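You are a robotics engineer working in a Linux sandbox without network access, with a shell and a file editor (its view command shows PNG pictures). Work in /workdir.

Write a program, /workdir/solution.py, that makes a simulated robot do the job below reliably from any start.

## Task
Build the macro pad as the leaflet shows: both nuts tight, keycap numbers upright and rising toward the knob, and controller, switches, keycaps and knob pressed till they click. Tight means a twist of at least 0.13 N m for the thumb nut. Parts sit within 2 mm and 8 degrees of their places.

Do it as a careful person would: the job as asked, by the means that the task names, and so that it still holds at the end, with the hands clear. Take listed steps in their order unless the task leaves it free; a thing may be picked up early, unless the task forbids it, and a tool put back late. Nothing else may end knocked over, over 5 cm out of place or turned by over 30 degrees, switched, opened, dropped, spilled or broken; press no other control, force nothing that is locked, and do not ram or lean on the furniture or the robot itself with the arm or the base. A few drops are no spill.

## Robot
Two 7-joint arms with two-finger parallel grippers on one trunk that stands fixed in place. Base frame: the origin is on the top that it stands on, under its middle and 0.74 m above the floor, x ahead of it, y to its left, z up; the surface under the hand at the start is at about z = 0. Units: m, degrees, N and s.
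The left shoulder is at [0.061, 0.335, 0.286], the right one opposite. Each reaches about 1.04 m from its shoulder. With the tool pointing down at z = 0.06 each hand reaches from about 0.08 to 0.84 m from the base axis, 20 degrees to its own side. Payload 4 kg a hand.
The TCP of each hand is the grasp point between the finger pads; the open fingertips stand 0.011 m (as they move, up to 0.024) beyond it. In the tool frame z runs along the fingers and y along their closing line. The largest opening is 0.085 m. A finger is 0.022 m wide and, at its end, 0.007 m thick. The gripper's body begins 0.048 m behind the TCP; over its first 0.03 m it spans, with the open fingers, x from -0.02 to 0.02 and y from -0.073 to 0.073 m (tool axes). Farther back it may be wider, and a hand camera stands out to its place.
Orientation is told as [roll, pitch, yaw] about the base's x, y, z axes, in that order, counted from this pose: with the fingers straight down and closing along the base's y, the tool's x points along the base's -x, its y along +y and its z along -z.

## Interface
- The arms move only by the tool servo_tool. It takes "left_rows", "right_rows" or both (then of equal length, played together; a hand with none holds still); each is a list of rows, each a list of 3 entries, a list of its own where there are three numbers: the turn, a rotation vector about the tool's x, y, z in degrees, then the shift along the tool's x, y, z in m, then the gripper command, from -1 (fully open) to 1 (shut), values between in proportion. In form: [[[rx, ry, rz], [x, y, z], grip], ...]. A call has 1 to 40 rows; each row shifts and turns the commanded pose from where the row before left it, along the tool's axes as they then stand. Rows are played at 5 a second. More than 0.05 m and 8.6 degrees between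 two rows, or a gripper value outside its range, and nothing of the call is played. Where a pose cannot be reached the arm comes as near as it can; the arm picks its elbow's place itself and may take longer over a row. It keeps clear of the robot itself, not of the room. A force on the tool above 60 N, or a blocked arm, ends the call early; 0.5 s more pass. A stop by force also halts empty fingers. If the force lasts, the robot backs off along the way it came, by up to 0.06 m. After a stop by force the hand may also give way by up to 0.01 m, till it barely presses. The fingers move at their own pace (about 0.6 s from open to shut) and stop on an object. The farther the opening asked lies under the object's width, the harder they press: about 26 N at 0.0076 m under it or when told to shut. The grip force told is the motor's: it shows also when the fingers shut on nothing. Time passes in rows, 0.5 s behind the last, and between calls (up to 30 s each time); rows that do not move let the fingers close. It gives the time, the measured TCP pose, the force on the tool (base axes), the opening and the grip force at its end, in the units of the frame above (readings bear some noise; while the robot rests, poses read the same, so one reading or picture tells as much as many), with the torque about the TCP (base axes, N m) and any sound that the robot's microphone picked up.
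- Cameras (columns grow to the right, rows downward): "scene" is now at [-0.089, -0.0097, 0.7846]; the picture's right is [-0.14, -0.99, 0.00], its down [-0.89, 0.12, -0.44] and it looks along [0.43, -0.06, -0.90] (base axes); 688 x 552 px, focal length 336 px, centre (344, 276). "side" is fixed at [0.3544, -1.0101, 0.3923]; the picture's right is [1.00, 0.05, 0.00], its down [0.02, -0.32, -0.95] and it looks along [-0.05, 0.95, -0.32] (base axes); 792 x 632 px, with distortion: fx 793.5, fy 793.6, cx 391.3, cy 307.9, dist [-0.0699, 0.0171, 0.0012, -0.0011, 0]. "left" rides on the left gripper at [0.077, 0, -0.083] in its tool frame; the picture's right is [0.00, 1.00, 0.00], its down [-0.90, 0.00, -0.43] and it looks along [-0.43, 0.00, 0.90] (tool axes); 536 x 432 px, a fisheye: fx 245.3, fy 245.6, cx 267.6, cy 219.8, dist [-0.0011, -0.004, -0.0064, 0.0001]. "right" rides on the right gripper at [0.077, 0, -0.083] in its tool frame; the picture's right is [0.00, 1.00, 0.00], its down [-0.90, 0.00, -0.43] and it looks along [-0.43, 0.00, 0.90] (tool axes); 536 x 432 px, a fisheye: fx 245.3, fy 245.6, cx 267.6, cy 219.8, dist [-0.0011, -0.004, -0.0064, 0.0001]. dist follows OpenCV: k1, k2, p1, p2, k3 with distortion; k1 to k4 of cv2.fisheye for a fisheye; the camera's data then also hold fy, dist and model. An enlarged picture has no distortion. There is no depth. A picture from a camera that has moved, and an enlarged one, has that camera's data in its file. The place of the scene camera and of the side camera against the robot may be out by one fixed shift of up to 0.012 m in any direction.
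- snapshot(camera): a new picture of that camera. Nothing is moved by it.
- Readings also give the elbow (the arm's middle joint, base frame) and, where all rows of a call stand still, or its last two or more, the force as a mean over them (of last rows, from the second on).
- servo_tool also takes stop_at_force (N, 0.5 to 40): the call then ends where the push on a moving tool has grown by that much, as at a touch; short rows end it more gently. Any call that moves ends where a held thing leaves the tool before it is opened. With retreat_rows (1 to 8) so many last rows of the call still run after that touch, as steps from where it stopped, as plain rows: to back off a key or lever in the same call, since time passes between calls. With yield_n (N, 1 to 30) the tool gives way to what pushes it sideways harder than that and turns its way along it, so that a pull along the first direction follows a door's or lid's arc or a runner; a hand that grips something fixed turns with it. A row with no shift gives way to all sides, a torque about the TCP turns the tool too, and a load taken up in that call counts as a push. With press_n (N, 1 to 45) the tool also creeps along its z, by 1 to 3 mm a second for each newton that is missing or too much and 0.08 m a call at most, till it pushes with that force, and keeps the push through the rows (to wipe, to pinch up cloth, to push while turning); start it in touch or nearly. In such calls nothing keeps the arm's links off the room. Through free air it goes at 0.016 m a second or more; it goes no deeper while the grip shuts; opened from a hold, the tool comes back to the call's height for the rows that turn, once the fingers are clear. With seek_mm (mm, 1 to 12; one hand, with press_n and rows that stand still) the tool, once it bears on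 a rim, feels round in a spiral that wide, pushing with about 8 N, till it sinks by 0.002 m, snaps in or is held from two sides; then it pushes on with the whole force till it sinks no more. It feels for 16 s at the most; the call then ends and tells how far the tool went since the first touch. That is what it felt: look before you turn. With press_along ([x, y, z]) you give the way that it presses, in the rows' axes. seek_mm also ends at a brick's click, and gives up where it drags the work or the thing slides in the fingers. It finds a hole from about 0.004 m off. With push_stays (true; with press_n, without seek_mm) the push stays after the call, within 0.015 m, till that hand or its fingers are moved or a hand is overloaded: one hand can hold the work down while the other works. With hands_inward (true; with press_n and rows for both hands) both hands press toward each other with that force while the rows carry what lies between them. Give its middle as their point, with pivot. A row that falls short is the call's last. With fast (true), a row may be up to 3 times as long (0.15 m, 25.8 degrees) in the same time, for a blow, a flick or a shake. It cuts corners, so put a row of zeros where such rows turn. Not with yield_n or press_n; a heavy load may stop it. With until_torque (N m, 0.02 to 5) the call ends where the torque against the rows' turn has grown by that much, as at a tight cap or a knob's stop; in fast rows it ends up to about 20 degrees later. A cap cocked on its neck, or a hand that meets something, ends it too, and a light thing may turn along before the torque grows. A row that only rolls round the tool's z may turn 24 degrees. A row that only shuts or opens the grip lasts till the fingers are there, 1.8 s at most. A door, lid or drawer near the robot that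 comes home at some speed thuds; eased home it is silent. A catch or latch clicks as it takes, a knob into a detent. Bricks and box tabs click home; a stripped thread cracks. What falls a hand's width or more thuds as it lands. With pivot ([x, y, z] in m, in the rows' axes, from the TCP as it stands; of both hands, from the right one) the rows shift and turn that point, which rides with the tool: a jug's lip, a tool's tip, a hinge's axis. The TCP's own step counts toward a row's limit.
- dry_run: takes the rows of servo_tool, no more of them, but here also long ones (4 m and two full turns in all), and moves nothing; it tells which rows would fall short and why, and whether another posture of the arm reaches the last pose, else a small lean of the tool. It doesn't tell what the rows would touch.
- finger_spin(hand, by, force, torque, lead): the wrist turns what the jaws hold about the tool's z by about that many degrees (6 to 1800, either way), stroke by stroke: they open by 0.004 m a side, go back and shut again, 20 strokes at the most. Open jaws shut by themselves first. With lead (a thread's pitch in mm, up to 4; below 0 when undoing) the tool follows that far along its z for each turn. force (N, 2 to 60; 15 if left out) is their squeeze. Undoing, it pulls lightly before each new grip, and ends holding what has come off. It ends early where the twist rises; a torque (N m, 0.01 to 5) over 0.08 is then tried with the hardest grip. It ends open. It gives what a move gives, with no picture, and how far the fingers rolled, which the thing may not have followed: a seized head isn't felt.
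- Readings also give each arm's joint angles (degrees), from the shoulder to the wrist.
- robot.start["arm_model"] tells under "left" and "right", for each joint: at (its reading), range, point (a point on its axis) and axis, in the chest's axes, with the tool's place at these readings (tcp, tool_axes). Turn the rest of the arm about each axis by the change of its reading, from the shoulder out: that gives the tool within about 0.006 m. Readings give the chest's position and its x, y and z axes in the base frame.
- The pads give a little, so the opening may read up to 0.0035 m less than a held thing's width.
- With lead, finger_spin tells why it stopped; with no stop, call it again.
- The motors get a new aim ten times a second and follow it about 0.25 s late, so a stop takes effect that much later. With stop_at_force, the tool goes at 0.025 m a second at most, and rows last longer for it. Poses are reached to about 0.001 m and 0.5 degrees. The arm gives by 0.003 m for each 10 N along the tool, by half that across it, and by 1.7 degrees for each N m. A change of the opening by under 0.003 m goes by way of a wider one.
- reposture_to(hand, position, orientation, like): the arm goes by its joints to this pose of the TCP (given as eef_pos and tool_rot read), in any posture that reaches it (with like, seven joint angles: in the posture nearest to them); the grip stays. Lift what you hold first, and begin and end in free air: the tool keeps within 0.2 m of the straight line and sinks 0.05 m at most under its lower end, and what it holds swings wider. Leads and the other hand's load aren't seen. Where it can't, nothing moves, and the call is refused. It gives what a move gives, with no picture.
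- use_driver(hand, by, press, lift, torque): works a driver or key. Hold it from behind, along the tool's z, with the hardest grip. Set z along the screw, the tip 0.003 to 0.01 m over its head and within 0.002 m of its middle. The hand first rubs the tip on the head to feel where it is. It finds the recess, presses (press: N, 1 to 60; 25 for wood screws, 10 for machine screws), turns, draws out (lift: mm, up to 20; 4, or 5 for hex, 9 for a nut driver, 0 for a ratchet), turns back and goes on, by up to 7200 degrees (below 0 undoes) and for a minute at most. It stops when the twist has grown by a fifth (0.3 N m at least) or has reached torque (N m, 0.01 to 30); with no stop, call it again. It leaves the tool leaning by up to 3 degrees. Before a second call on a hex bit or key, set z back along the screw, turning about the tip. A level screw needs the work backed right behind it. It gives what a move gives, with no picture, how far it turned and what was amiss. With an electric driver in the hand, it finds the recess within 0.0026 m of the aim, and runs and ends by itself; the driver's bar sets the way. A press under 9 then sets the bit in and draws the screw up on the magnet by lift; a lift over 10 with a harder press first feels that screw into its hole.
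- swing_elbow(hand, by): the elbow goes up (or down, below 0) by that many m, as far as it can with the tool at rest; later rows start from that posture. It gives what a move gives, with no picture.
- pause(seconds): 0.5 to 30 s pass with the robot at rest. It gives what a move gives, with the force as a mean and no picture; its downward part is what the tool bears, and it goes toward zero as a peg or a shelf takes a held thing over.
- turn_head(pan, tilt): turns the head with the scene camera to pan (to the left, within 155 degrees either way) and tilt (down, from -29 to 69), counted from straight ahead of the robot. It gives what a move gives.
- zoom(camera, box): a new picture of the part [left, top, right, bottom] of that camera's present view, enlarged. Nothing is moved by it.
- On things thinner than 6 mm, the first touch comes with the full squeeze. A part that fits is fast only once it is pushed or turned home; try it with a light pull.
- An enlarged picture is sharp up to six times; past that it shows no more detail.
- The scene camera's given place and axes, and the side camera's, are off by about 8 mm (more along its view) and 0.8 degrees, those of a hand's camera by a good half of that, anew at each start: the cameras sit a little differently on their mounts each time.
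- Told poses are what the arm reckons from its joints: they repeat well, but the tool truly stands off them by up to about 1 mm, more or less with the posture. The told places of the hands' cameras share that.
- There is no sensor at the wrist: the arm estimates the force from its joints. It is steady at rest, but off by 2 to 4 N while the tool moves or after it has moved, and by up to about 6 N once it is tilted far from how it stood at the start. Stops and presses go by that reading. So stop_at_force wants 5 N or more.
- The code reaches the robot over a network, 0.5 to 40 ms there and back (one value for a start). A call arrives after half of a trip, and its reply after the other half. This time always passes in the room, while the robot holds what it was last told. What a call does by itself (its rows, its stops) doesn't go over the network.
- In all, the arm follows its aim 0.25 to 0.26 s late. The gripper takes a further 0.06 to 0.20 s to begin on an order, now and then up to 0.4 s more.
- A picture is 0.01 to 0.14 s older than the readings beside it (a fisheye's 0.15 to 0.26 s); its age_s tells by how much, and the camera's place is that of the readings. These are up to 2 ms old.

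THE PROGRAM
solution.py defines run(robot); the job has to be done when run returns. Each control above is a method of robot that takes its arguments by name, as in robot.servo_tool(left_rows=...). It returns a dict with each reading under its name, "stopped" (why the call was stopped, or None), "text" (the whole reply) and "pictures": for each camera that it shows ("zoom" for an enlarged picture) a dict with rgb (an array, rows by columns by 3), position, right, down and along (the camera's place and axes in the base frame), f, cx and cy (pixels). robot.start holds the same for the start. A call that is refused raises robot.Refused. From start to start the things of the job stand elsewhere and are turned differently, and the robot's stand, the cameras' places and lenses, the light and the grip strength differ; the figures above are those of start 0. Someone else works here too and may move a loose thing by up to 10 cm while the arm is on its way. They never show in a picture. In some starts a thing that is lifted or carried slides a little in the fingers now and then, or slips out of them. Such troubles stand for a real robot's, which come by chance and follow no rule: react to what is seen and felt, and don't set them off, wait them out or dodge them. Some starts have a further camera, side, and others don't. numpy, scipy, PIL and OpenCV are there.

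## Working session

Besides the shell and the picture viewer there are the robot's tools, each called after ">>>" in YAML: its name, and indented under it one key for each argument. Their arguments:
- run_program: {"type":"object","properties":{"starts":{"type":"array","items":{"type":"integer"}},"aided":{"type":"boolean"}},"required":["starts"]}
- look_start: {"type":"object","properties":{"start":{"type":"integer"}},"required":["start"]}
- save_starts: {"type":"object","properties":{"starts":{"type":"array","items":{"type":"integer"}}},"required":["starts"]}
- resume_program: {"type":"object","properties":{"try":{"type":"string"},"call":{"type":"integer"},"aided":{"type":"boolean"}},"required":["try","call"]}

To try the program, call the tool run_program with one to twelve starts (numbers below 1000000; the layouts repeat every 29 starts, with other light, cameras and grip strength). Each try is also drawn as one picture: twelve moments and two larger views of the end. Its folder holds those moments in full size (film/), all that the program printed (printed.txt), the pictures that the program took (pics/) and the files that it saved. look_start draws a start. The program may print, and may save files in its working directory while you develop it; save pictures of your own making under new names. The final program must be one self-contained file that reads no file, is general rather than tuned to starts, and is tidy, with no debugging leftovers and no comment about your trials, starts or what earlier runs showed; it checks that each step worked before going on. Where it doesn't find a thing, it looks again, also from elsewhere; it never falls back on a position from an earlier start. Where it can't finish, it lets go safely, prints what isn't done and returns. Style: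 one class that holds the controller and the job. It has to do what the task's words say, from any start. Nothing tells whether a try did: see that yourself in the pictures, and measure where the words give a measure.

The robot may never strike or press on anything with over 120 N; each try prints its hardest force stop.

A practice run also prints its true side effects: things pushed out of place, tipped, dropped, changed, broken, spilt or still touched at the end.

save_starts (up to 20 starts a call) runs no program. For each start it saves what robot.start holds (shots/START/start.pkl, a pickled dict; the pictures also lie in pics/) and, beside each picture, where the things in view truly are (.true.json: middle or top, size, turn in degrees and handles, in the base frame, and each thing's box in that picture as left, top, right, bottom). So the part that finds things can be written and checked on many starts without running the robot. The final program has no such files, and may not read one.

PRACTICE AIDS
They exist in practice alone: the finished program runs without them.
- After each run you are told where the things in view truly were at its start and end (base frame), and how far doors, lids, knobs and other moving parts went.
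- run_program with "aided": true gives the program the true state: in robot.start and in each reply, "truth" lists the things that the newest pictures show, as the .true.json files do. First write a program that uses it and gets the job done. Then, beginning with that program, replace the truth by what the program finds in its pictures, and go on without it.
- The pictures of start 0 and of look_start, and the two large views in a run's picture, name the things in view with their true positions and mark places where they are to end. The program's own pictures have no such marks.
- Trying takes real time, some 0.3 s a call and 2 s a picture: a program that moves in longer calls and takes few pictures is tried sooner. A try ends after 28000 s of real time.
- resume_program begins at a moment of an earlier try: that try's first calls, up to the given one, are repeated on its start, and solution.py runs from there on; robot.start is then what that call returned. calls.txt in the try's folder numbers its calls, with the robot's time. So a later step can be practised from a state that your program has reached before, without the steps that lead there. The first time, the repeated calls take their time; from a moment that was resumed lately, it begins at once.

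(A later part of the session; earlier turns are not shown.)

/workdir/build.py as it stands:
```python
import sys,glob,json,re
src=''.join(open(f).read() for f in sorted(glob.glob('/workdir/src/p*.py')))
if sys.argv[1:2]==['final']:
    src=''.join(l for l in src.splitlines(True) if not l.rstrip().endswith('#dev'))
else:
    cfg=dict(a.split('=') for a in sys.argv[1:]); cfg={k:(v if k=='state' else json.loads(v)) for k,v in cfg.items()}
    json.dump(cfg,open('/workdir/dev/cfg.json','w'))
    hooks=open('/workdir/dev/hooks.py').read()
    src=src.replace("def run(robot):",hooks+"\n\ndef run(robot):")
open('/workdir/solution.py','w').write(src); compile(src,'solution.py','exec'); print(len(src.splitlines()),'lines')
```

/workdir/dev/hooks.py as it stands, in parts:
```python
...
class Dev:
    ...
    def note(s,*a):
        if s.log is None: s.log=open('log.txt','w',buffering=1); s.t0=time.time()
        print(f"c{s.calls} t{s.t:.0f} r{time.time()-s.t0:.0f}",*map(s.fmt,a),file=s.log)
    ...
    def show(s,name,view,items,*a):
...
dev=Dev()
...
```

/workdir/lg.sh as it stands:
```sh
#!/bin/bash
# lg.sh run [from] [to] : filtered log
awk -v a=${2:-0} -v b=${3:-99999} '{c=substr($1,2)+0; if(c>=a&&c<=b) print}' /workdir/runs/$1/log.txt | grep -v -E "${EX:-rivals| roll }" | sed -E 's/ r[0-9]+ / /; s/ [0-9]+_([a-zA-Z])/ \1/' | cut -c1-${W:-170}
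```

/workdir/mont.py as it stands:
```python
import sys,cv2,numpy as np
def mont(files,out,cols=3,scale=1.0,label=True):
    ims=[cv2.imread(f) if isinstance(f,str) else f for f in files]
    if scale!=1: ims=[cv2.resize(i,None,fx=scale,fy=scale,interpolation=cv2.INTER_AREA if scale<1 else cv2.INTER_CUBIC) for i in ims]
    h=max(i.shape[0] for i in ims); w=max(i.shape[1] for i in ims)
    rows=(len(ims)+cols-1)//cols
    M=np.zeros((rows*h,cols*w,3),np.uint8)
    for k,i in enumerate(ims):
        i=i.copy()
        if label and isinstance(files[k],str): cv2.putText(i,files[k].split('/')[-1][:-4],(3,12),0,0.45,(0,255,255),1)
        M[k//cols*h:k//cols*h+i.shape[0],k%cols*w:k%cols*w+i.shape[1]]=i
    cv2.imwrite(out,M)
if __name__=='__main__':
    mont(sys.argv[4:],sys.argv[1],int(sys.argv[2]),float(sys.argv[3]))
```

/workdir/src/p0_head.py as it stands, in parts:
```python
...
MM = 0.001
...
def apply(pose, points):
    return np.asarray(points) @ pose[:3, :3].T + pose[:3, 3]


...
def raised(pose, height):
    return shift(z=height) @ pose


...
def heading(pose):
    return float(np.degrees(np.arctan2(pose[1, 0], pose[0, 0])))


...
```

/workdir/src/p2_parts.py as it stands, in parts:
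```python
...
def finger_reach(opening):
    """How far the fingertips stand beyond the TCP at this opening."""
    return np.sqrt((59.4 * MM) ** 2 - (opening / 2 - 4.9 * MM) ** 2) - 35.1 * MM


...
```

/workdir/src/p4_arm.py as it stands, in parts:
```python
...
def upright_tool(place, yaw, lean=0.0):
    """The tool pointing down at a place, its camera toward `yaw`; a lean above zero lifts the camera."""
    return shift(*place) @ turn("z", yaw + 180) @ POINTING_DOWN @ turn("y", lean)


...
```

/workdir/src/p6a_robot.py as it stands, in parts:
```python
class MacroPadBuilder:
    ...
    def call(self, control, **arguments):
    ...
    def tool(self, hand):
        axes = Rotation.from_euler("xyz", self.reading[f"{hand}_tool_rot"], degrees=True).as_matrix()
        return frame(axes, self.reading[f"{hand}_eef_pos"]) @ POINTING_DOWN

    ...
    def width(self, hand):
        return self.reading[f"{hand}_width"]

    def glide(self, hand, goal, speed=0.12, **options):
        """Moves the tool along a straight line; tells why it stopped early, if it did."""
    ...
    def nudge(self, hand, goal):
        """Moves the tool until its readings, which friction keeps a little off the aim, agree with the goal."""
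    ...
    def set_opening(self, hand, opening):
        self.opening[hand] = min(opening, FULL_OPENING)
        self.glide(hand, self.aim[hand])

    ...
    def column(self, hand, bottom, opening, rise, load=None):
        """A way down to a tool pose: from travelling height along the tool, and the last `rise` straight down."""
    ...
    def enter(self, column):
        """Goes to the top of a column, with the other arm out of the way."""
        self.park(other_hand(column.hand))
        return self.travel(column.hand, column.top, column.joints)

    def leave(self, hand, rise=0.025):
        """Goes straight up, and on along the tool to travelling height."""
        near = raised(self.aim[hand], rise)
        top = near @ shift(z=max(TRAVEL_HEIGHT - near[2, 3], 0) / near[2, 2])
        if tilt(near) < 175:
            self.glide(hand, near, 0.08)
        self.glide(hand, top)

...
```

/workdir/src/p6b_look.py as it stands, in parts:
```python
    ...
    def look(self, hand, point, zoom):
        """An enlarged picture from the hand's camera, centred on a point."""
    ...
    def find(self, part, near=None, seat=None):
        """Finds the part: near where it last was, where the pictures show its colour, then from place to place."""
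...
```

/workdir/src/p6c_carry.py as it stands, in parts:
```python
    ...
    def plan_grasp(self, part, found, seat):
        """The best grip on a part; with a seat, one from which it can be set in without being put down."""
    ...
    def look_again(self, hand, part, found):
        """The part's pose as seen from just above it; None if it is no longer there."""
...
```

>>> run_program:
  starts: [0,1,5,8,13,16]

```text
start 0: the program ran to its end; ended at 176 s after 103 calls; force stops 0; side effects: pad board is still touched; picture: runs/025_start0/film.png
truly, at the start (base frame, m): macro pad base middle [0.133, -0.042, 0.017], turned -107.0 degrees; circuit board middle [0.299, -0.033, 0.018], turned 73.0 degrees; switch plate middle [0.359, -0.217, 0.014], turned -86.0 degrees; thumb nut middle [0.386, -0.333, 0.006], turned 161.0 degrees; thumb nut middle [0.488, -0.302, 0.006], turned -116.0 degrees; blue controller middle [0.43, 0.23, 0.006], turned 130.0 degrees; key switch middle [0.247, 0.158, 0.008], turned 179.0 degrees; key switch middle [0.056, 0.197, 0.008], turned -34.0 degrees; key switch middle [0.548, 0.287, 0.008], turned 10.0 degrees; key switch middle [0.229, 0.236, 0.02], turned 126.0 degrees; key switch middle [0.179, 0.16, 0.008], turned -19.0 degrees; key switch middle [0.219, 0.118, 0.008], turned 138.0 degrees; red keycap middle [0.287, -0.187, 0.006], turned -81.0 degrees; orange keycap middle [0.211, -0.36, 0.006], turned -110.0 degrees; yellow keycap middle [0.227, -0.217, 0.006], turned -123.0 degrees; green keycap middle [0.355, -0.106, 0.006], turned 79.0 degrees
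truly, at the end (base frame, m): macro pad base middle [0.133, -0.042, 0.017], turned -107.0 degrees; circuit board middle [0.392, -0.314, 0.652], turned 90.0 degrees; switch plate middle [0.359, -0.217, 0.014], turned -86.0 degrees; thumb nut middle [0.386, -0.333, 0.006], turned 161.0 degrees; thumb nut middle [0.488, -0.302, 0.006], turned -116.0 degrees; blue controller middle [0.43, 0.23, 0.006], turned 130.0 degrees; key switch middle [0.247, 0.158, 0.008], turned 179.0 degrees; key switch middle [0.056, 0.197, 0.008], turned -34.0 degrees; key switch middle [0.548, 0.287, 0.008], turned 10.0 degrees; key switch middle [0.229, 0.236, 0.02], turned 126.0 degrees; key switch middle [0.179, 0.16, 0.008], turned -19.0 degrees; key switch middle [0.219, 0.118, 0.008], turned 138.0 degrees; red keycap middle [0.287, -0.187, 0.006], turned -81.0 degrees; orange keycap middle [0.211, -0.36, 0.006], turned -110.0 degrees; yellow keycap middle [0.227, -0.217, 0.006], turned -123.0 degrees; green keycap middle [0.355, -0.106, 0.006], turned 79.0 degrees
Cannot go on: the board is nowhere to be seen.
Not fitted: board, plate, nut, nut, controller, switch, switch, switch, switch, switch, switch, keycap F1, keycap F2, keycap F3, keycap F4, keycap F5, keycap F6, knob.

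start 1: the program ran to its end; ended at 139 s after 100 calls; force stops 0; side effects: none; picture: runs/025_start1/film.png
truly, at the start (base frame, m): macro pad base middle [0.292, -0.004, 0.017], turned -84.0 degrees; circuit board middle [0.199, 0.134, 0.011], turned 88.0 degrees; switch plate middle [0.403, -0.092, 0.014], turned -103.0 degrees; thumb nut middle [0.282, -0.173, 0.006], turned -90.0 degrees; thumb nut middle [0.403, -0.266, 0.006], turned 112.0 degrees; blue controller middle [0.266, 0.374, 0.006], turned 22.0 degrees; key switch middle [0.435, 0.047, 0.008], turned 34.0 degrees; key switch middle [0.197, -0.128, 0.008], turned -54.0 degrees; key switch middle [0.347, 0.228, 0.02], turned -16.0 degrees; key switch middle [0.355, 0.411, 0.008], turned -17.0 degrees; key switch middle [0.165, -0.053, 0.008], turned 132.0 degrees; key switch middle [0.462, 0.307, 0.008], turned -46.0 degrees; red keycap middle [0.218, -0.22, 0.006], turned -86.0 degrees; orange keycap middle [0.275, -0.291, 0.006], turned -87.0 degrees; yellow keycap middle [0.425, -0.227, 0.006], turned -85.0 degrees; green keycap middle [0.258, -0.343, 0.006], turned 92.0 degrees
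truly, at the end (base frame, m): macro pad base middle [0.292, -0.004, 0.017], turned -84.0 degrees; circuit board middle [0.134, 0.1, 0.011], turned 88.0 degrees; switch plate middle [0.403, -0.092, 0.014], turned -103.0 degrees; thumb nut middle [0.282, -0.173, 0.006], turned -90.0 degrees; thumb nut middle [0.403, -0.266, 0.006], turned 112.0 degrees; blue controller middle [0.266, 0.374, 0.006], turned 22.0 degrees; key switch middle [0.435, 0.047, 0.008], turned 34.0 degrees; key switch middle [0.197, -0.128, 0.008], turned -54.0 degrees; key switch middle [0.347, 0.228, 0.02], turned -16.0 degrees; key switch middle [0.355, 0.411, 0.008], turned -17.0 degrees; key switch middle [0.165, -0.053, 0.008], turned 132.0 degrees; key switch middle [0.462, 0.307, 0.008], turned -46.0 degrees; red keycap middle [0.218, -0.22, 0.006], turned -86.0 degrees; orange keycap middle [0.275, -0.291, 0.006], turned -87.0 degrees; yellow keycap middle [0.425, -0.227, 0.006], turned -85.0 degrees; green keycap middle [0.258, -0.343, 0.006], turned 92.0 degrees
Cannot go on: the board lies where the fingers cannot get at it.
Not fitted: board, plate, nut, nut, controller, switch, switch, switch, switch, switch, switch, keycap F1, keycap F2, keycap F3, keycap F4, keycap F5, keycap F6, knob.

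start 5: the program ran to its end; ended at 176 s after 127 calls; force stops 0; side effects: none; picture: runs/025_start5/film.png
truly, at the start (base frame, m): macro pad base middle [0.296, -0.065, 0.017], turned -92.0 degrees; circuit board middle [0.462, 0.265, 0.013], turned 0.0 degrees; switch plate middle [0.404, -0.137, 0.014], turned -77.0 degrees; thumb nut middle [0.193, -0.375, 0.006], turned 20.0 degrees; thumb nut middle [0.204, -0.271, 0.006], turned 117.0 degrees; blue controller middle [0.523, 0.35, 0.006], turned 48.0 degrees; key switch middle [0.123, 0.069, 0.008], turned -47.0 degrees; key switch middle [0.089, 0.115, 0.008], turned -133.0 degrees; key switch middle [0.226, 0.014, 0.008], turned 162.0 degrees; key switch middle [0.406, -0.023, 0.008], turned 170.0 degrees; key switch middle [0.473, 0.31, 0.008], turned 47.0 degrees; key switch middle [0.133, -0.057, 0.008], turned 50.0 degrees; red keycap middle [0.445, -0.277, 0.006], turned -72.0 degrees; orange keycap middle [0.363, -0.264, 0.006], turned 162.0 degrees; yellow keycap middle [0.45, -0.356, 0.006], turned -121.0 degrees; green keycap middle [0.395, -0.414, 0.006], turned -179.0 degrees
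truly, at the end (base frame, m): macro pad base middle [0.296, -0.065, 0.017], turned -92.0 degrees; circuit board middle [0.456, 0.26, 0.011], turned 0.0 degrees; switch plate middle [0.404, -0.137, 0.014], turned -77.0 degrees; thumb nut middle [0.193, -0.375, 0.006], turned 20.0 degrees; thumb nut middle [0.204, -0.271, 0.006], turned 117.0 degrees; blue controller middle [0.523, 0.35, 0.006], turned 48.0 degrees; key switch middle [0.123, 0.069, 0.008], turned -47.0 degrees; key switch middle [0.089, 0.115, 0.008], turned -133.0 degrees; key switch middle [0.226, 0.014, 0.008], turned 162.0 degrees; key switch middle [0.406, -0.023, 0.008], turned 170.0 degrees; key switch middle [0.473, 0.31, 0.008], turned 47.0 degrees; key switch middle [0.133, -0.057, 0.008], turned 50.0 degrees; red keycap middle [0.445, -0.277, 0.006], turned -72.0 degrees; orange keycap middle [0.363, -0.264, 0.006], turned 162.0 degrees; yellow keycap middle [0.45, -0.356, 0.006], turned -121.0 degrees; green keycap middle [0.395, -0.414, 0.006], turned -179.0 degrees
Cannot go on: the board would not go into its place.
Not fitted: board, plate, nut, nut, controller, switch, switch, switch, switch, switch, switch, keycap F1, keycap F2, keycap F3, keycap F4, keycap F5, keycap F6, knob.

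start 8: the program ran to its end; ended at 111 s after 111 calls; force stops 0; side effects: none; picture: runs/025_start8/film.png
truly, at the start (base frame, m): macro pad base middle [0.22, 0.137, 0.017], turned 7.0 degrees; circuit board middle [0.399, 0.169, 0.023], turned -90.0 degrees; switch plate middle [0.4, -0.106, 0.014], turned -79.0 degrees; thumb nut middle [0.399, -0.324, 0.006], turned 90.0 degrees; thumb nut middle [0.144, -0.326, 0.006], turned 99.0 degrees; blue controller middle [0.459, 0.329, 0.006], turned -44.0 degrees; key switch middle [0.489, 0.237, 0.008], turned 102.0 degrees; key switch middle [0.352, 0.368, 0.008], turned -170.0 degrees; key switch middle [0.215, 0.221, 0.008], turned 81.0 degrees; key switch middle [0.335, -0.014, 0.008], turned 120.0 degrees; key switch middle [0.283, 0.311, 0.02], turned -49.0 degrees; key switch middle [0.262, 0.368, 0.008], turned 102.0 degrees; red keycap middle [0.258, -0.176, 0.006], turned -53.0 degrees; orange keycap middle [0.372, -0.401, 0.006], turned 24.0 degrees; yellow keycap middle [0.36, -0.326, 0.006], turned -96.0 degrees; green keycap middle [0.189, -0.031, 0.006], turned 5.0 degrees
truly, at the end (base frame, m): macro pad base middle [0.22, 0.137, 0.017], turned 7.0 degrees; circuit board middle [0.22, 0.137, 0.029], turned 7.0 degrees; switch plate middle [0.22, 0.137, 0.022], turned 7.0 degrees; thumb nut middle [0.399, -0.324, 0.006], turned 90.0 degrees; thumb nut middle [0.144, -0.326, 0.006], turned 99.0 degrees; blue controller middle [0.459, 0.329, 0.006], turned -44.0 degrees; key switch middle [0.489, 0.237, 0.008], turned 102.0 degrees; key switch middle [0.352, 0.368, 0.008], turned -170.0 degrees; key switch middle [0.215, 0.221, 0.008], turned 81.0 degrees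; key switch middle [0.335, -0.014, 0.008], turned 120.0 degrees; key switch middle [0.283, 0.311, 0.02], turned -49.0 degrees; key switch middle [0.262, 0.368, 0.008], turned 102.0 degrees; red keycap middle [0.258, -0.176, 0.006], turned -53.0 degrees; orange keycap middle [0.372, -0.401, 0.006], turned 24.0 degrees; yellow keycap middle [0.36, -0.326, 0.006], turned -96.0 degrees; green keycap middle [0.189, -0.031, 0.006], turned 5.0 degrees
Cannot go on: until.
Not fitted: nut, nut, controller, switch, switch, switch, switch, switch, switch, keycap F1, keycap F2, keycap F3, keycap F4, keycap F5, keycap F6, knob.

start 13: the program ran to its end; ended at 129 s after 110 calls; force stops 0; side effects: none; picture: runs/025_start13/film.png
truly, at the start (base frame, m): macro pad base middle [0.246, 0.064, 0.017], turned 88.0 degrees; circuit board middle [0.421, 0.305, 0.021], turned 93.0 degrees; switch plate middle [0.388, 0.01, 0.014], turned -92.0 degrees; thumb nut middle [0.48, -0.173, 0.006], turned -11.0 degrees; thumb nut middle [0.329, -0.305, 0.006], turned -60.0 degrees; blue controller middle [0.355, 0.535, 0.006], turned -78.0 degrees; key switch middle [0.183, 0.177, 0.008], turned 119.0 degrees; key switch middle [0.484, 0.342, 0.008], turned 95.0 degrees; key switch middle [0.197, 0.274, 0.008], turned 48.0 degrees; key switch middle [0.323, 0.176, 0.008], turned -117.0 degrees; key switch middle [0.186, 0.394, 0.008], turned 56.0 degrees; key switch middle [0.518, 0.419, 0.008], turned 89.0 degrees; red keycap middle [0.425, -0.15, 0.006], turned -106.0 degrees; orange keycap middle [0.162, 0.028, 0.006], turned 54.0 degrees; yellow keycap middle [0.266, -0.216, 0.006], turned -90.0 degrees; green keycap middle [0.288, -0.308, 0.006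], turned 47.0 degrees
truly, at the end (base frame, m): macro pad base middle [0.246, 0.064, 0.017], turned 88.0 degrees; circuit board middle [0.246, 0.064, 0.029], turned 88.0 degrees; switch plate middle [0.286, 0.066, 0.012], turned 88.0 degrees; thumb nut middle [0.48, -0.173, 0.006], turned -11.0 degrees; thumb nut middle [0.329, -0.305, 0.006], turned -60.0 degrees; blue controller middle [0.355, 0.535, 0.006], turned -78.0 degrees; key switch middle [0.183, 0.177, 0.008], turned 119.0 degrees; key switch middle [0.484, 0.342, 0.008], turned 95.0 degrees; key switch middle [0.197, 0.274, 0.008], turned 48.0 degrees; key switch middle [0.323, 0.176, 0.008], turned -117.0 degrees; key switch middle [0.186, 0.394, 0.008], turned 56.0 degrees; key switch middle [0.518, 0.419, 0.008], turned 89.0 degrees; red keycap middle [0.425, -0.15, 0.006], turned -106.0 degrees; orange keycap middle [0.162, 0.028, 0.006], turned 54.0 degrees; yellow keycap middle [0.266, -0.216, 0.006], turned -90.0 degrees; green keycap middle [0.288, -0.308, 0.006], turned 47.0 degrees
Cannot go on: until.
Not fitted: nut, nut, controller, switch, switch, switch, switch, switch, switch, keycap F1, keycap F2, keycap F3, keycap F4, keycap F5, keycap F6, knob.

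start 16: the program ran to its end; ended at 26 s after 9 calls; force stops 0; side effects: none; picture: runs/025_start16/film.png
truly, at the start (base frame, m): macro pad base middle [0.202, 0.21, 0.017], turned 171.0 degrees; circuit board middle [0.381, 0.343, 0.023], turned -92.0 degrees; switch plate middle [0.411, 0.036, 0.014], turned -103.0 degrees; thumb nut middle [0.438, -0.21, 0.006], turned 88.0 degrees; thumb nut middle [0.144, 0.095, 0.006], turned -19.0 degrees; blue controller middle [0.483, 0.387, 0.006], turned -169.0 degrees; key switch middle [0.2, 0.395, 0.008], turned 8.0 degrees; key switch middle [0.491, 0.314, 0.008], turned -179.0 degrees; key switch middle [0.259, 0.116, 0.008], turned -69.0 degrees; key switch middle [0.322, 0.514, 0.008], turned -135.0 degrees; key switch middle [0.142, 0.369, 0.008], turned -138.0 degrees; key switch middle [0.22, 0.286, 0.008], turned 6.0 degrees; red keycap middle [0.418, -0.131, 0.006], turned -105.0 degrees; orange keycap middle [0.293, -0.237, 0.006], turned -110.0 degrees; yellow keycap middle [0.21, -0.221, 0.006], turned -64.0 degrees; green keycap middle [0.251, -0.025, 0.006], turned -114.0 degrees
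truly, at the end (base frame, m): macro pad base middle [0.202, 0.21, 0.017], turned 171.0 degrees; circuit board middle [0.381, 0.343, 0.023], turned -92.0 degrees; switch plate middle [0.411, 0.036, 0.014], turned -103.0 degrees; thumb nut middle [0.438, -0.21, 0.006], turned 88.0 degrees; thumb nut middle [0.144, 0.095, 0.006], turned -19.0 degrees; blue controller middle [0.483, 0.387, 0.006], turned -169.0 degrees; key switch middle [0.2, 0.395, 0.008], turned 8.0 degrees; key switch middle [0.491, 0.314, 0.008], turned -179.0 degrees; key switch middle [0.259, 0.116, 0.008], turned -69.0 degrees; key switch middle [0.322, 0.514, 0.008], turned -135.0 degrees; key switch middle [0.142, 0.369, 0.008], turned -138.0 degrees; key switch middle [0.22, 0.286, 0.008], turned 6.0 degrees; red keycap middle [0.418, -0.131, 0.006], turned -105.0 degrees; orange keycap middle [0.293, -0.237, 0.006], turned -110.0 degrees; yellow keycap middle [0.21, -0.221, 0.006], turned -64.0 degrees; green keycap middle [0.251, -0.025, 0.006], turned -114.0 degrees
Cannot go on: the left arm finds no way to its parking place.
Not fitted: board, plate, nut, nut, controller, switch, switch, switch, switch, switch, switch, keycap F1, keycap F2, keycap F3, keycap F4, keycap F5, keycap F6, knob.
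```

```bash
cd /workdir; stat -c '%y %n' runs/025_start*/log.txt runs/025_start*/solution.py | cut -c12-19,36-; for s in 0 1; do echo == $s; ./lg.sh 025_start$s 20 | head -32; done; echo; ./lg.sh 025_start16
```

```text
21:41:35 runs/025_start0/log.txt
21:41:42 runs/025_start1/log.txt
21:41:33 runs/025_start13/log.txt
21:38:58 runs/025_start16/log.txt
21:41:53 runs/025_start5/log.txt
21:41:53 runs/025_start8/log.txt
21:38:49 runs/025_start0/solution.py
21:39:27 runs/025_start1/solution.py
21:38:50 runs/025_start13/solution.py
21:38:50 runs/025_start16/solution.py
21:38:50 runs/025_start5/solution.py
21:39:26 runs/025_start8/solution.py
== 0
c20 t24 base 0.827 0.651 0.734 [135.0 -42.3 0.6] yaw -107.2 tilt 0.8
c20 t24 scene error [-6.51 13.97]
c20 t24 ===== 0 board
c23 t31 board 0.849 0.704 0.756 [304.0 -34.9 8.1] yaw 72.5 tilt 16.3
c23 t31 grasp right (90 72.237 0.971 15) 3.750 0.345 0.606 0.858 0.017 [49 25 -0 119 -1 35 24]
c27 t37 close 0.900 [303.5 -34.4 7.5] yaw 72.4 tilt 17.1
c29 t40 down None [-0.05 0.65 -3.03] (0.700 -0.100 3.700)
c30 t42 shut 0.002 20.100 (-0.300 -0.500 14.900)
c59 t84 via [-41 -7 -11 120 -2 63 102] [-98 -22 -3 131 -4 68 96]
c64 t94 via [-73 -32 15 115 -1 90 95]
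== 1
c20 t31 base 0.817 0.666 0.763 [293.1 -4.6 0.5] yaw -84.3 tilt 0.9
c20 t31 scene error [7.57 9.54]
c20 t31 ===== 0 board
c23 t38 board 0.842 0.575 0.579 [199.4 133.5 0.6] yaw 87.7 tilt 0.6
c23 t38 grasp right (90 87.683 0.178 -15) 3.750 0.085 0.113 0.735 0.017 [74 38 -0 93 -0 49 14]
c27 t46 close 0.866 [198.6 133.7 0.4] yaw 87.8 tilt 0.4
c29 t49 down None [-0.17 0.04 -3.34] (-0.400 0.800 4.000)
c30 t50 shut 0.000 25.400 (-1.900 0.300 13.700)
c31 t52 STOP servo_tool stopped in row 2 (right hand): the held thing left the tool; the commanded pose is now the measured one (([0.40 0.33 0.66] [2 -5.20 1.80 50.30 0.4
c35 t56 board 0.826 0.604 0.564 [202.4 133.4 0.1] yaw 87.6 tilt 0.2
c35 t56 grasp right (90 87.602 -0.023 30) 7.500 0.051 0.226 0.722 0.017 [72 34 -0 101 0 44 16]
c39 t60 close 0.033 [200.5 134.1 0.7] yaw 88.2 tilt 0.1
c43 t65 board 0.845 0.609 0.596 [132.5 106.6 0.4] yaw 87.6 tilt 0.8
c43 t65 grasp right (90 87.642 0.046 0) 0.000 0.072 0.000 0.479 0.017 [81 33 -0 104 -0 43 7]
c47 t70 close 0.887 [131.7 107.0 -0.0] yaw 87.6 tilt 0.1
c50 t73 down None [-0.12 -0.63 -2.88] (-1.600 2.700 3.700)
c51 t76 shut 0.000 26.000 (-2.000 2.800 15.700)
c52 t77 STOP servo_tool stopped in row 2 (right hand): the held thing left the tool; the commanded pose is now the measured one (([0.40 0.33 0.66] [2 -5.20 1.80 50.30 0.4
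c56 t81 board 0.833 0.606 0.570 [130.8 105.2 0.6] yaw 87.6 tilt 0.3
c56 t81 grasp right (90 87.595 -0.233 -30) 7.500 0.106 0.231 0.690 0.017 [81 36 -0 98 0 46 6]
c60 t86 close 0.854 [130.6 105.4 0.1] yaw 87.6 tilt 0.1
c65 t91 down None [-0.85 -0.30 -2.66] (-1.300 0.800 3.400)
c66 t96 shut 0.000 3.700 (-0.100 2.700 13.100)
c67 t97 STOP servo_tool stopped in row 2 (right hand): the held thing left the tool; the commanded pose is now the measured one (([0.40 0.33 0.66] [2 -5.20 1.80 50.30 0.4
c71 t102 board 0.831 0.602 0.569 [128.2 103.8 0.3] yaw 87.7 tilt 0.2
c71 t102 grasp right (90 87.749 -0.121 30) 7.500 0.108 0.228 1.012 0.009 [81 30 -0 110 0 40 7]
c75 t106 close 0.849 [127.8 104.0 -0.1] yaw 87.7 tilt 0.5
c78 t110 down None [0.17 0.54 -2.77] (-0.600 0.600 5.000)
c79 t112 shut 0.000 25.500 (-2.800 1.100 17.400)
c80 t114 STOP servo_tool stopped in row 2 (right hand): the held thing left the tool; the commanded pose is now the measured one (([0.40 0.33 0.66] [2 -5.20 1.80 50.30 0.
c84 t118 board 0.843 0.616 0.571 [133.0 101.6 0.6] yaw 88.4 tilt 0.3
c84 t118 grasp right (90 88.394 -0.212 -60) 15.000 0.049 0.455 0.899 0.017 [81 38 -0 93 0 49 7]

c0 t0 no path [29 25 56 83 -21 82 -153] [0 -5 0 50 0 105 90]
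c1 t2 no path [28 24 56 76 -20 90 -155] [0 -5 0 50 0 105 90]
c2 t3 no path [26 24 56 66 -20 100 -156] [0 -5 0 50 0 105 90]
c4 t5 no path [22 25 55 54 -21 110 -156] [0 -5 0 50 0 105 90]
c5 t7 via [25 10 2 56 -0 112 83]
```

```bash
cd /workdir; for s in 5 13; do echo == $s; ./lg.sh 025_start$s 20 | head -48; done
```

```text
== 5
c20 t31 base 0.850 0.556 0.653 [298.0 -65.5 0.6] yaw -91.9 tilt 0.6
c20 t31 scene error [1.85 -1.89]
c20 t31 ===== 0 board
c24 t42 board 0.842 0.365 0.364 [462.7 266.7 2.2] yaw 0.3 tilt 5.2
c24 t42 grasp left (90 0.319 0.097 15) 3.750 0.060 0.399 0.876 0.017 [9 28 0 114 0 38 -10]
c28 t52 close 0.907 [461.3 267.6 1.4] yaw 0.3 tilt 5.4
c33 t57 down None [0.54 0.26 -2.34] (-0.800 -0.200 3.500)
c34 t58 shut 0.000 14.400 (-0.500 -1.800 16.800)
c35 t60 STOP servo_tool stopped in row 2 (left hand): the held thing left the tool; the commanded pose is now the measured one (([0.45 0.27 0.03] [9.50 37.60 0.70 117.20 
c39 t64 board 0.828 0.352 0.408 [461.2 261.6 0.3] yaw 0.4 tilt 0.2
c39 t64 grasp left (90 0.410 0.112 -30) 7.500 0.103 0.368 0.656 0.017 [9 32 0 105 0 42 -9]
c43 t68 close 0.876 [461.1 261.9 -0.7] yaw 0.4 tilt 0.1
c46 t72 down None [-0.23 -0.38 -2.13] (-2.000 -1.000 6.300)
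c47 t74 shut 0.000 13.900 (-0.900 -1.100 15.900)
c48 t75 STOP servo_tool stopped in row 2 (left hand): the held thing left the tool; the commanded pose is now the measured one (([0.49 0.26 0.03] [9.30 40.80 0.90 108.20 
c52 t79 board 0.801 0.364 0.417 [460.1 261.3 0.3] yaw 0.5 tilt 0.1
c52 t79 grasp left (90 0.510 0.101 0) 0.000 0.054 1.715 1.992 0.017 [10 29 0 111 0 39 -10]
c56 t84 close 0.884 [459.5 261.4 -0.6] yaw 0.5 tilt 0.1
c58 t87 down None [0.36 -0.24 -2.82] (-2.100 -1.700 4.000)
c59 t88 shut 0.000 14.200 (-1.000 -1.800 16.900)
c60 t90 STOP servo_tool stopped in row 2 (left hand): the held thing left the tool; the commanded pose is now the measured one (([0.46 0.26 0.03] [10 38.60 0.60 114.30 -0
c64 t94 board 0.810 0.379 0.427 [459.0 263.8 0.4] yaw 0.4 tilt 0.2
c64 t94 grasp left (90 0.364 0.174 -30) 7.500 0.114 2.012 2.295 0.017 [9 32 0 106 0 42 -9]
c68 t98 close 0.868 [458.6 263.8 -0.6] yaw 0.4 tilt 0.1
c71 t102 down None [0.27 0.19 -2.49] (-0.300 -0.900 4.400)
c72 t104 shut 0.000 13.800 (0.300 -1.500 17.300)
c73 t105 STOP servo_tool stopped in row 2 (left hand): the held thing left the tool; the commanded pose is now the measured one (([0.49 0.26 0.03] [9.10 40.60 0.80 108.80
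c77 t109 board 0.785 0.374 0.426 [457.8 265.9 1.6] yaw 0.6 tilt 1.6
c77 t109 grasp left (90 0.590 0.465 -60) 15.000 0.338 0.738 1.516 0.004 [8 34 0 101 0 44 -9]
c81 t114 close 0.884 [457.4 265.7 -0.3] yaw 0.6 tilt 1.1
c83 t117 down stopped in row 7 (left [-0.47 0.14 -0.96] (-0.500 0.100 1.000)
c84 t118 shut 0.000 13.700 (-1.100 1.000 8.200)
c85 t119 STOP servo_tool stopped in row 2 (left hand): the held thing left the tool; the commanded pose is now the measured one (([0.52 0.27 0.03] [8.20 42.60 0.80 103.30
c89 t124 board 0.794 0.349 0.400 [455.8 262.1 0.1] yaw -0.4 tilt 0.2
c89 t124 grasp left (90 -0.385 0.002 30) 7.500 0.048 2.582 2.876 0.017 [10 26 0 118 0 36 -10]
c93 t128 close 0.837 [455.8 262.0 -0.4] yaw -0.4 tilt 0.3
c96 t132 down stopped in row 5 (left [0.13 -0.34 4.79] (0.000 -0.900 3.200)
c100 t136 board 0.784 0.363 0.419 [456.3 261.9 0.6] yaw -0.4 tilt 0.4
c100 t136 grasp left (90 -0.417 0.238 -60) 15.000 0.171 2.380 3.207 0.003 [9 35 0 101 0 45 -8]
c104 t141 close 0.873 [456.0 262.1 -0.4] yaw -0.4 tilt 0.0
c106 t144 down None [0.51 -0.24 -2.29] (-1.700 -0.800 4.800)
c107 t149 shut 0.009 2.400 (-0.300 0.400 14.100)
c108 t150 STOP servo_tool stopped in row 2 (left hand): the held thing left the tool; the commanded pose is now the measured one (([0.52 0.26 0.03] [8.70 42.60 0.50 103.4
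c112 t154 board 0.798 0.369 0.426 [455.7 262.0 0.5] yaw -0.4 tilt 0.6
c112 t154 grasp left (90 -0.443 0.153 0) 0.000 0.084 3.144 3.426 0.017 [10 29 0 112 0 39 -9]
c116 t159 close 0.885 [455.1 261.8 -0.6] yaw -0.4 tilt 0.1
c120 t164 down stopped in row 7 (left [0.43 -0.00 -2.27] (-1.000 -1.000 1.200)
c121 t166 shut 0.000 14.100 (-0.900 -0.900 13.000)
== 13
c20 t24 base 0.839 0.692 0.763 [246.8 64.0 0.9] yaw 88.2 tilt 1.5
c20 t24 scene error [-6.44 0.99]
c20 t24 ===== 0 board
c23 t32 board 0.802 0.666 0.678 [421.9 305.4 9.2] yaw 92.8 tilt 2.6
c23 t32 grasp left (90 -87.198 -2.580 0) 0.000 0.715 0.350 0.639 0.021 [7 26 0 119 4 36 77]
c27 t39 close 0.867 [421.2 305.4 9.8] yaw 92.8 tilt 2.1
c29 t42 down None [-0.20 -0.11 -0.03] (-1.300 -0.100 -0.500)
c30 t43 shut 0.044 30.700 (-1.300 -0.400 -0.600)
c35 t46 held 0.777 [0.25 -0.18 -0.33] [-0.18 -0.02 0.02] 0.044
c35 t46 seating 0.159 0.000 0.029 [55 22 0 126 1 32 36] 179.692
c39 t50 held 0.756 [0.09 -0.03 -0.06] [-0.01 0.01 0.01] 0.044
c44 t53 held 0.730 [-0.24 -0.03 0.19] [0.09 0.02 -0.03] 0.044
c44 t53 pad 0.849 [-0.76 0.63 0.16] [246.5 64.6 0.1] yaw 88.2 tilt 0.0
c49 t56 held 0.732 [-0.26 0.01 -0.48] [-0.08 -0.13 -0.00] 0.044
c54 t62 set in None [-0.43 0.53 0.41] (0.100 0.600 1.800)
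c57 t63 held 0.771 [0.25 0.00 0.43] [0.07 0.02 -0.02] 0.044
c57 t63 off [-0.68 0.53 -0.01] 0.256 0.010
c63 t67 pad 0.887 [0.11 -0.13 -0.28] [246.6 64.4 -0.2] yaw 88.2 tilt 0.1
c63 t67 seated 0.780 [-0.7 0.6 0.5] yaw -0.0 tilt 0.2
c63 t67 off [-0.72 0.59 0.55] 0.207 0.026
c63 t67 ===== 1 plate
c66 t72 plate 0.947 0.659 0.741 [388.0 10.4 11.8] yaw -91.7 tilt 0.3
c66 t72 grasp left (90 -91.746 -0.187 0) 0.000 0.360 0.205 0.678 0.028 [44 34 0 101 0 45 47]
c70 t77 close 0.963 [388.4 10.6 12.0] yaw -91.7 tilt 0.0
c72 t79 down None [-0.40 0.07 -0.01] (-0.800 0.000 -0.400)
c73 t81 shut 0.044 31.200 (-1.000 -1.200 0.200)
c78 t84 held 0.881 [-0.16 -0.02 -0.23] [0.05 0.01 -0.00] 0.044
c78 t84 seating 0.425 0.000 0.036 [55 22 0 126 -0 32 -143] 179.692
c82 t95 held 0.908 [-0.95 0.90 0.42] [-0.21 0.00 -0.02] 0.044
c83 t97 STOP servo_tool stopped in row 3 (left hand): the held thing left the tool; the commanded pose is now the measured one (([0.25 0.06 0.10] [55.70 21.80 1.50 126.30
c84 t98 STOP servo_tool stopped in row 1 (left hand): the held thing left the tool; the commanded pose is now the measured one (([0.30 0.06 0.10] [49.40 25.30 1.80 121 -1
c94 t104 pad 0.481 [-0.40 -1.57 0.07] [246.2 62.9 -0.1] yaw 88.3 tilt 0.1
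c94 t104 seated 0.569 [-0.2 0.0 -3.5] yaw -0.3 tilt 1.8
c94 t104 off [-0.21 0.02 -3.46] 1.835 0.333
c101 t112 press 8 -3.014 (0.200 -0.300 1.000)
c106 t114 pad 0.489 [-0.07 -0.10 0.15] [246.2 62.8 0.0] yaw 88.3 tilt 0.1
c106 t114 seated 0.629 [0.1 0.0 -4.0] yaw -0.1 tilt 3.0
c106 t114 off [0.12 0.02 -4.01] 2.984 0.106
c106 t114 ===== 2 nut
```

```bash
cd /workdir; cat >> dev/exp.py <<'EOF'
def exp10(b):
    k=b.kit; part=k.board; near=None
    for (op,back,target,comp) in [(0.050,1.0,0.041,1.1),(0.050,0.0,0.041,1.1),(0.050,1.8,0.041,1.1),(0.050,1.0,0.0,1.1),(0.050,-1.5,0.041,1.1)]:
        for _ in range(2):
            found=b.find(part,near,b.pad); near=found.pose[:3,3]; plan=b.plan_grasp(part,found,part.seats[0]) or b.plan_grasp(part,found,None)
            h=plan.column.hand; b.enter(plan.column); b.opening[h]=op; b.glide(h,plan.column.near,0.08)
            pose=b.look_again(h,part,found)
            if pose is not None: break
            b.leave(h,0)
        goal=upright_tool(apply(pose,(0,0,0))*(1,1,0)+(0,0,finger_reach(op)),heading(plan.grasp.tool))
        b.nudge(h,raised(goal,0.008)); f0=b.reading[f'{h}_wrist_force'][2]
        b.glide(h,raised(goal,-0.003),0.012); b.call('pause',seconds=0.5)
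        z=b.tool(h)[2,3]-goal[2,3]; dev.note('touch',z/MM,b.reading[f'{h}_wrist_force'],f0)
        b.glide(h,raised(goal,z+(back-1)*MM)); dev.note('back',(b.tool(h)[2,3]-goal[2,3])/MM,b.reading[f'{h}_wrist_force'])
        dev.show('before',b.look(h,apply(b.tool(h),(0,0,0.02)),3.5),[])
        b.opening[h]=target; b.glide(h,raised(b.aim[h],comp*MM)); b.call('pause',seconds=0.5)
        dev.note('shut',op,back,target,(b.tool(h)[2,3]-goal[2,3])/MM,b.width(h)/MM,b.reading[f'{h}_grasp_force'],b.reading[f'{h}_wrist_force'])
        dev.show('after',b.look(h,apply(b.tool(h),(0,0,0.02)),3.5),[])
        if b.width(h)>0.042:
            b.set_opening(h,0.036); dev.note('harder',b.width(h)/MM,b.reading[f'{h}_grasp_force'])
            st=b.glide(h,raised(b.aim[h],0.012),0.03); dev.note('lifted',st,b.width(h)/MM,b.reading[f'{h}_grasp_force'])
            b.glide(h,raised(b.aim[h],-0.0105),0.03)
        b.set_opening(h,0.056); b.leave(h)
EOF
python3 build.py state=/workdir/runs/025_start1/state_20.pkl exp=10
```

```text
1773 lines
```

>>> resume_program:
  try: "025_start1"
  call: 20

```text
start 1: the program ran to its end; ended at 148 s after 111 calls; force stops 0; side effects: none; picture: runs/026_start1/film.png
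truly, at the start (base frame, m): macro pad base middle [0.292, -0.004, 0.017], turned -84.0 degrees; circuit board middle [0.199, 0.134, 0.011], turned 88.0 degrees; switch plate middle [0.403, -0.092, 0.014], turned -103.0 degrees; thumb nut middle [0.282, -0.173, 0.006], turned -90.0 degrees; thumb nut middle [0.403, -0.266, 0.006], turned 112.0 degrees; blue controller middle [0.266, 0.374, 0.006], turned 22.0 degrees; key switch middle [0.435, 0.047, 0.008], turned 34.0 degrees; key switch middle [0.197, -0.128, 0.008], turned -54.0 degrees; key switch middle [0.347, 0.228, 0.02], turned -16.0 degrees; key switch middle [0.355, 0.411, 0.008], turned -17.0 degrees; key switch middle [0.165, -0.053, 0.008], turned 132.0 degrees; key switch middle [0.462, 0.307, 0.008], turned -46.0 degrees; red keycap middle [0.218, -0.22, 0.006], turned -86.0 degrees; orange keycap middle [0.275, -0.291, 0.006], turned -87.0 degrees; yellow keycap middle [0.425, -0.227, 0.006], turned -85.0 degrees; green keycap middle [0.258, -0.343, 0.006], turned 92.0 degrees
truly, at the end (base frame, m): macro pad base middle [0.292, -0.004, 0.017], turned -84.0 degrees; circuit board middle [0.121, 0.109, 0.011], turned 88.0 degrees; switch plate middle [0.403, -0.092, 0.014], turned -103.0 degrees; thumb nut middle [0.282, -0.173, 0.006], turned -90.0 degrees; thumb nut middle [0.403, -0.266, 0.006], turned 112.0 degrees; blue controller middle [0.266, 0.374, 0.006], turned 22.0 degrees; key switch middle [0.435, 0.047, 0.008], turned 34.0 degrees; key switch middle [0.197, -0.128, 0.008], turned -54.0 degrees; key switch middle [0.347, 0.228, 0.02], turned -16.0 degrees; key switch middle [0.355, 0.411, 0.008], turned -17.0 degrees; key switch middle [0.165, -0.053, 0.008], turned 132.0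 degrees; key switch middle [0.462, 0.307, 0.008], turned -46.0 degrees; red keycap middle [0.218, -0.22, 0.006], turned -86.0 degrees; orange keycap middle [0.275, -0.291, 0.006], turned -87.0 degrees; yellow keycap middle [0.425, -0.227, 0.006], turned -85.0 degrees; green keycap middle [0.258, -0.343, 0.006], turned 92.0 degrees
Not fitted: board, plate, nut, nut, controller, switch, switch, switch, switch, switch, switch, keycap F1, keycap F2, keycap F3, keycap F4, keycap F5, keycap F6, knob.
```

```bash
cd /workdir; ./lg.sh 026_start1 | grep -v -E 'before|after| board | close '; cd runs/026_start1/dbg; python3 /workdir/mont.py /tmp/m.png 4 0.72 $(ls *before.jpg *after.jpg | sort -n | head -8)
```

```text
c30 t47 touch 0.104 (-1.800 -1.100 8.500) -0.700
c31 t47 back 0.204 (-1.500 1.000 2.600)
c35 t51 shut 0.050 1.000 0.041 2.504 41.700 2.100 (-0.200 0.400 5.600)
c57 t74 touch -0.096 (-0.900 1.800 6.700) -0.400
c58 t75 back -0.096 (-1.000 3.200 3.000)
c62 t78 shut 0.050 0.000 0.041 2.504 41.700 2.100 (-0.500 0.700 5.600)
c76 t93 touch 0.004 (-1.700 1.000 6.600) 1.100
c77 t94 back 0.004 (-1.500 2.500 0.900)
c81 t97 shut 0.050 1.800 0.041 3.104 41.100 0.200 (-1.500 2.200 3.400)
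c98 t113 touch 0.004 (-2.300 0.000 7.600) 1.900
c99 t114 back 0.104 (-1.800 1.200 1.400)
c103 t117 shut 0.050 1.000 0.000 4.604 0.000 25.800 (-1.100 1.500 9.000)
c118 t133 touch 0.004 (-2.700 -1.600 5.500) -1.100
c119 t134 back 0.004 (-2.600 -1.200 3.500)
c123 t137 shut 0.050 -1.500 0.041 2.904 41.100 2.800 (-1.400 -1.500 7.300)
```

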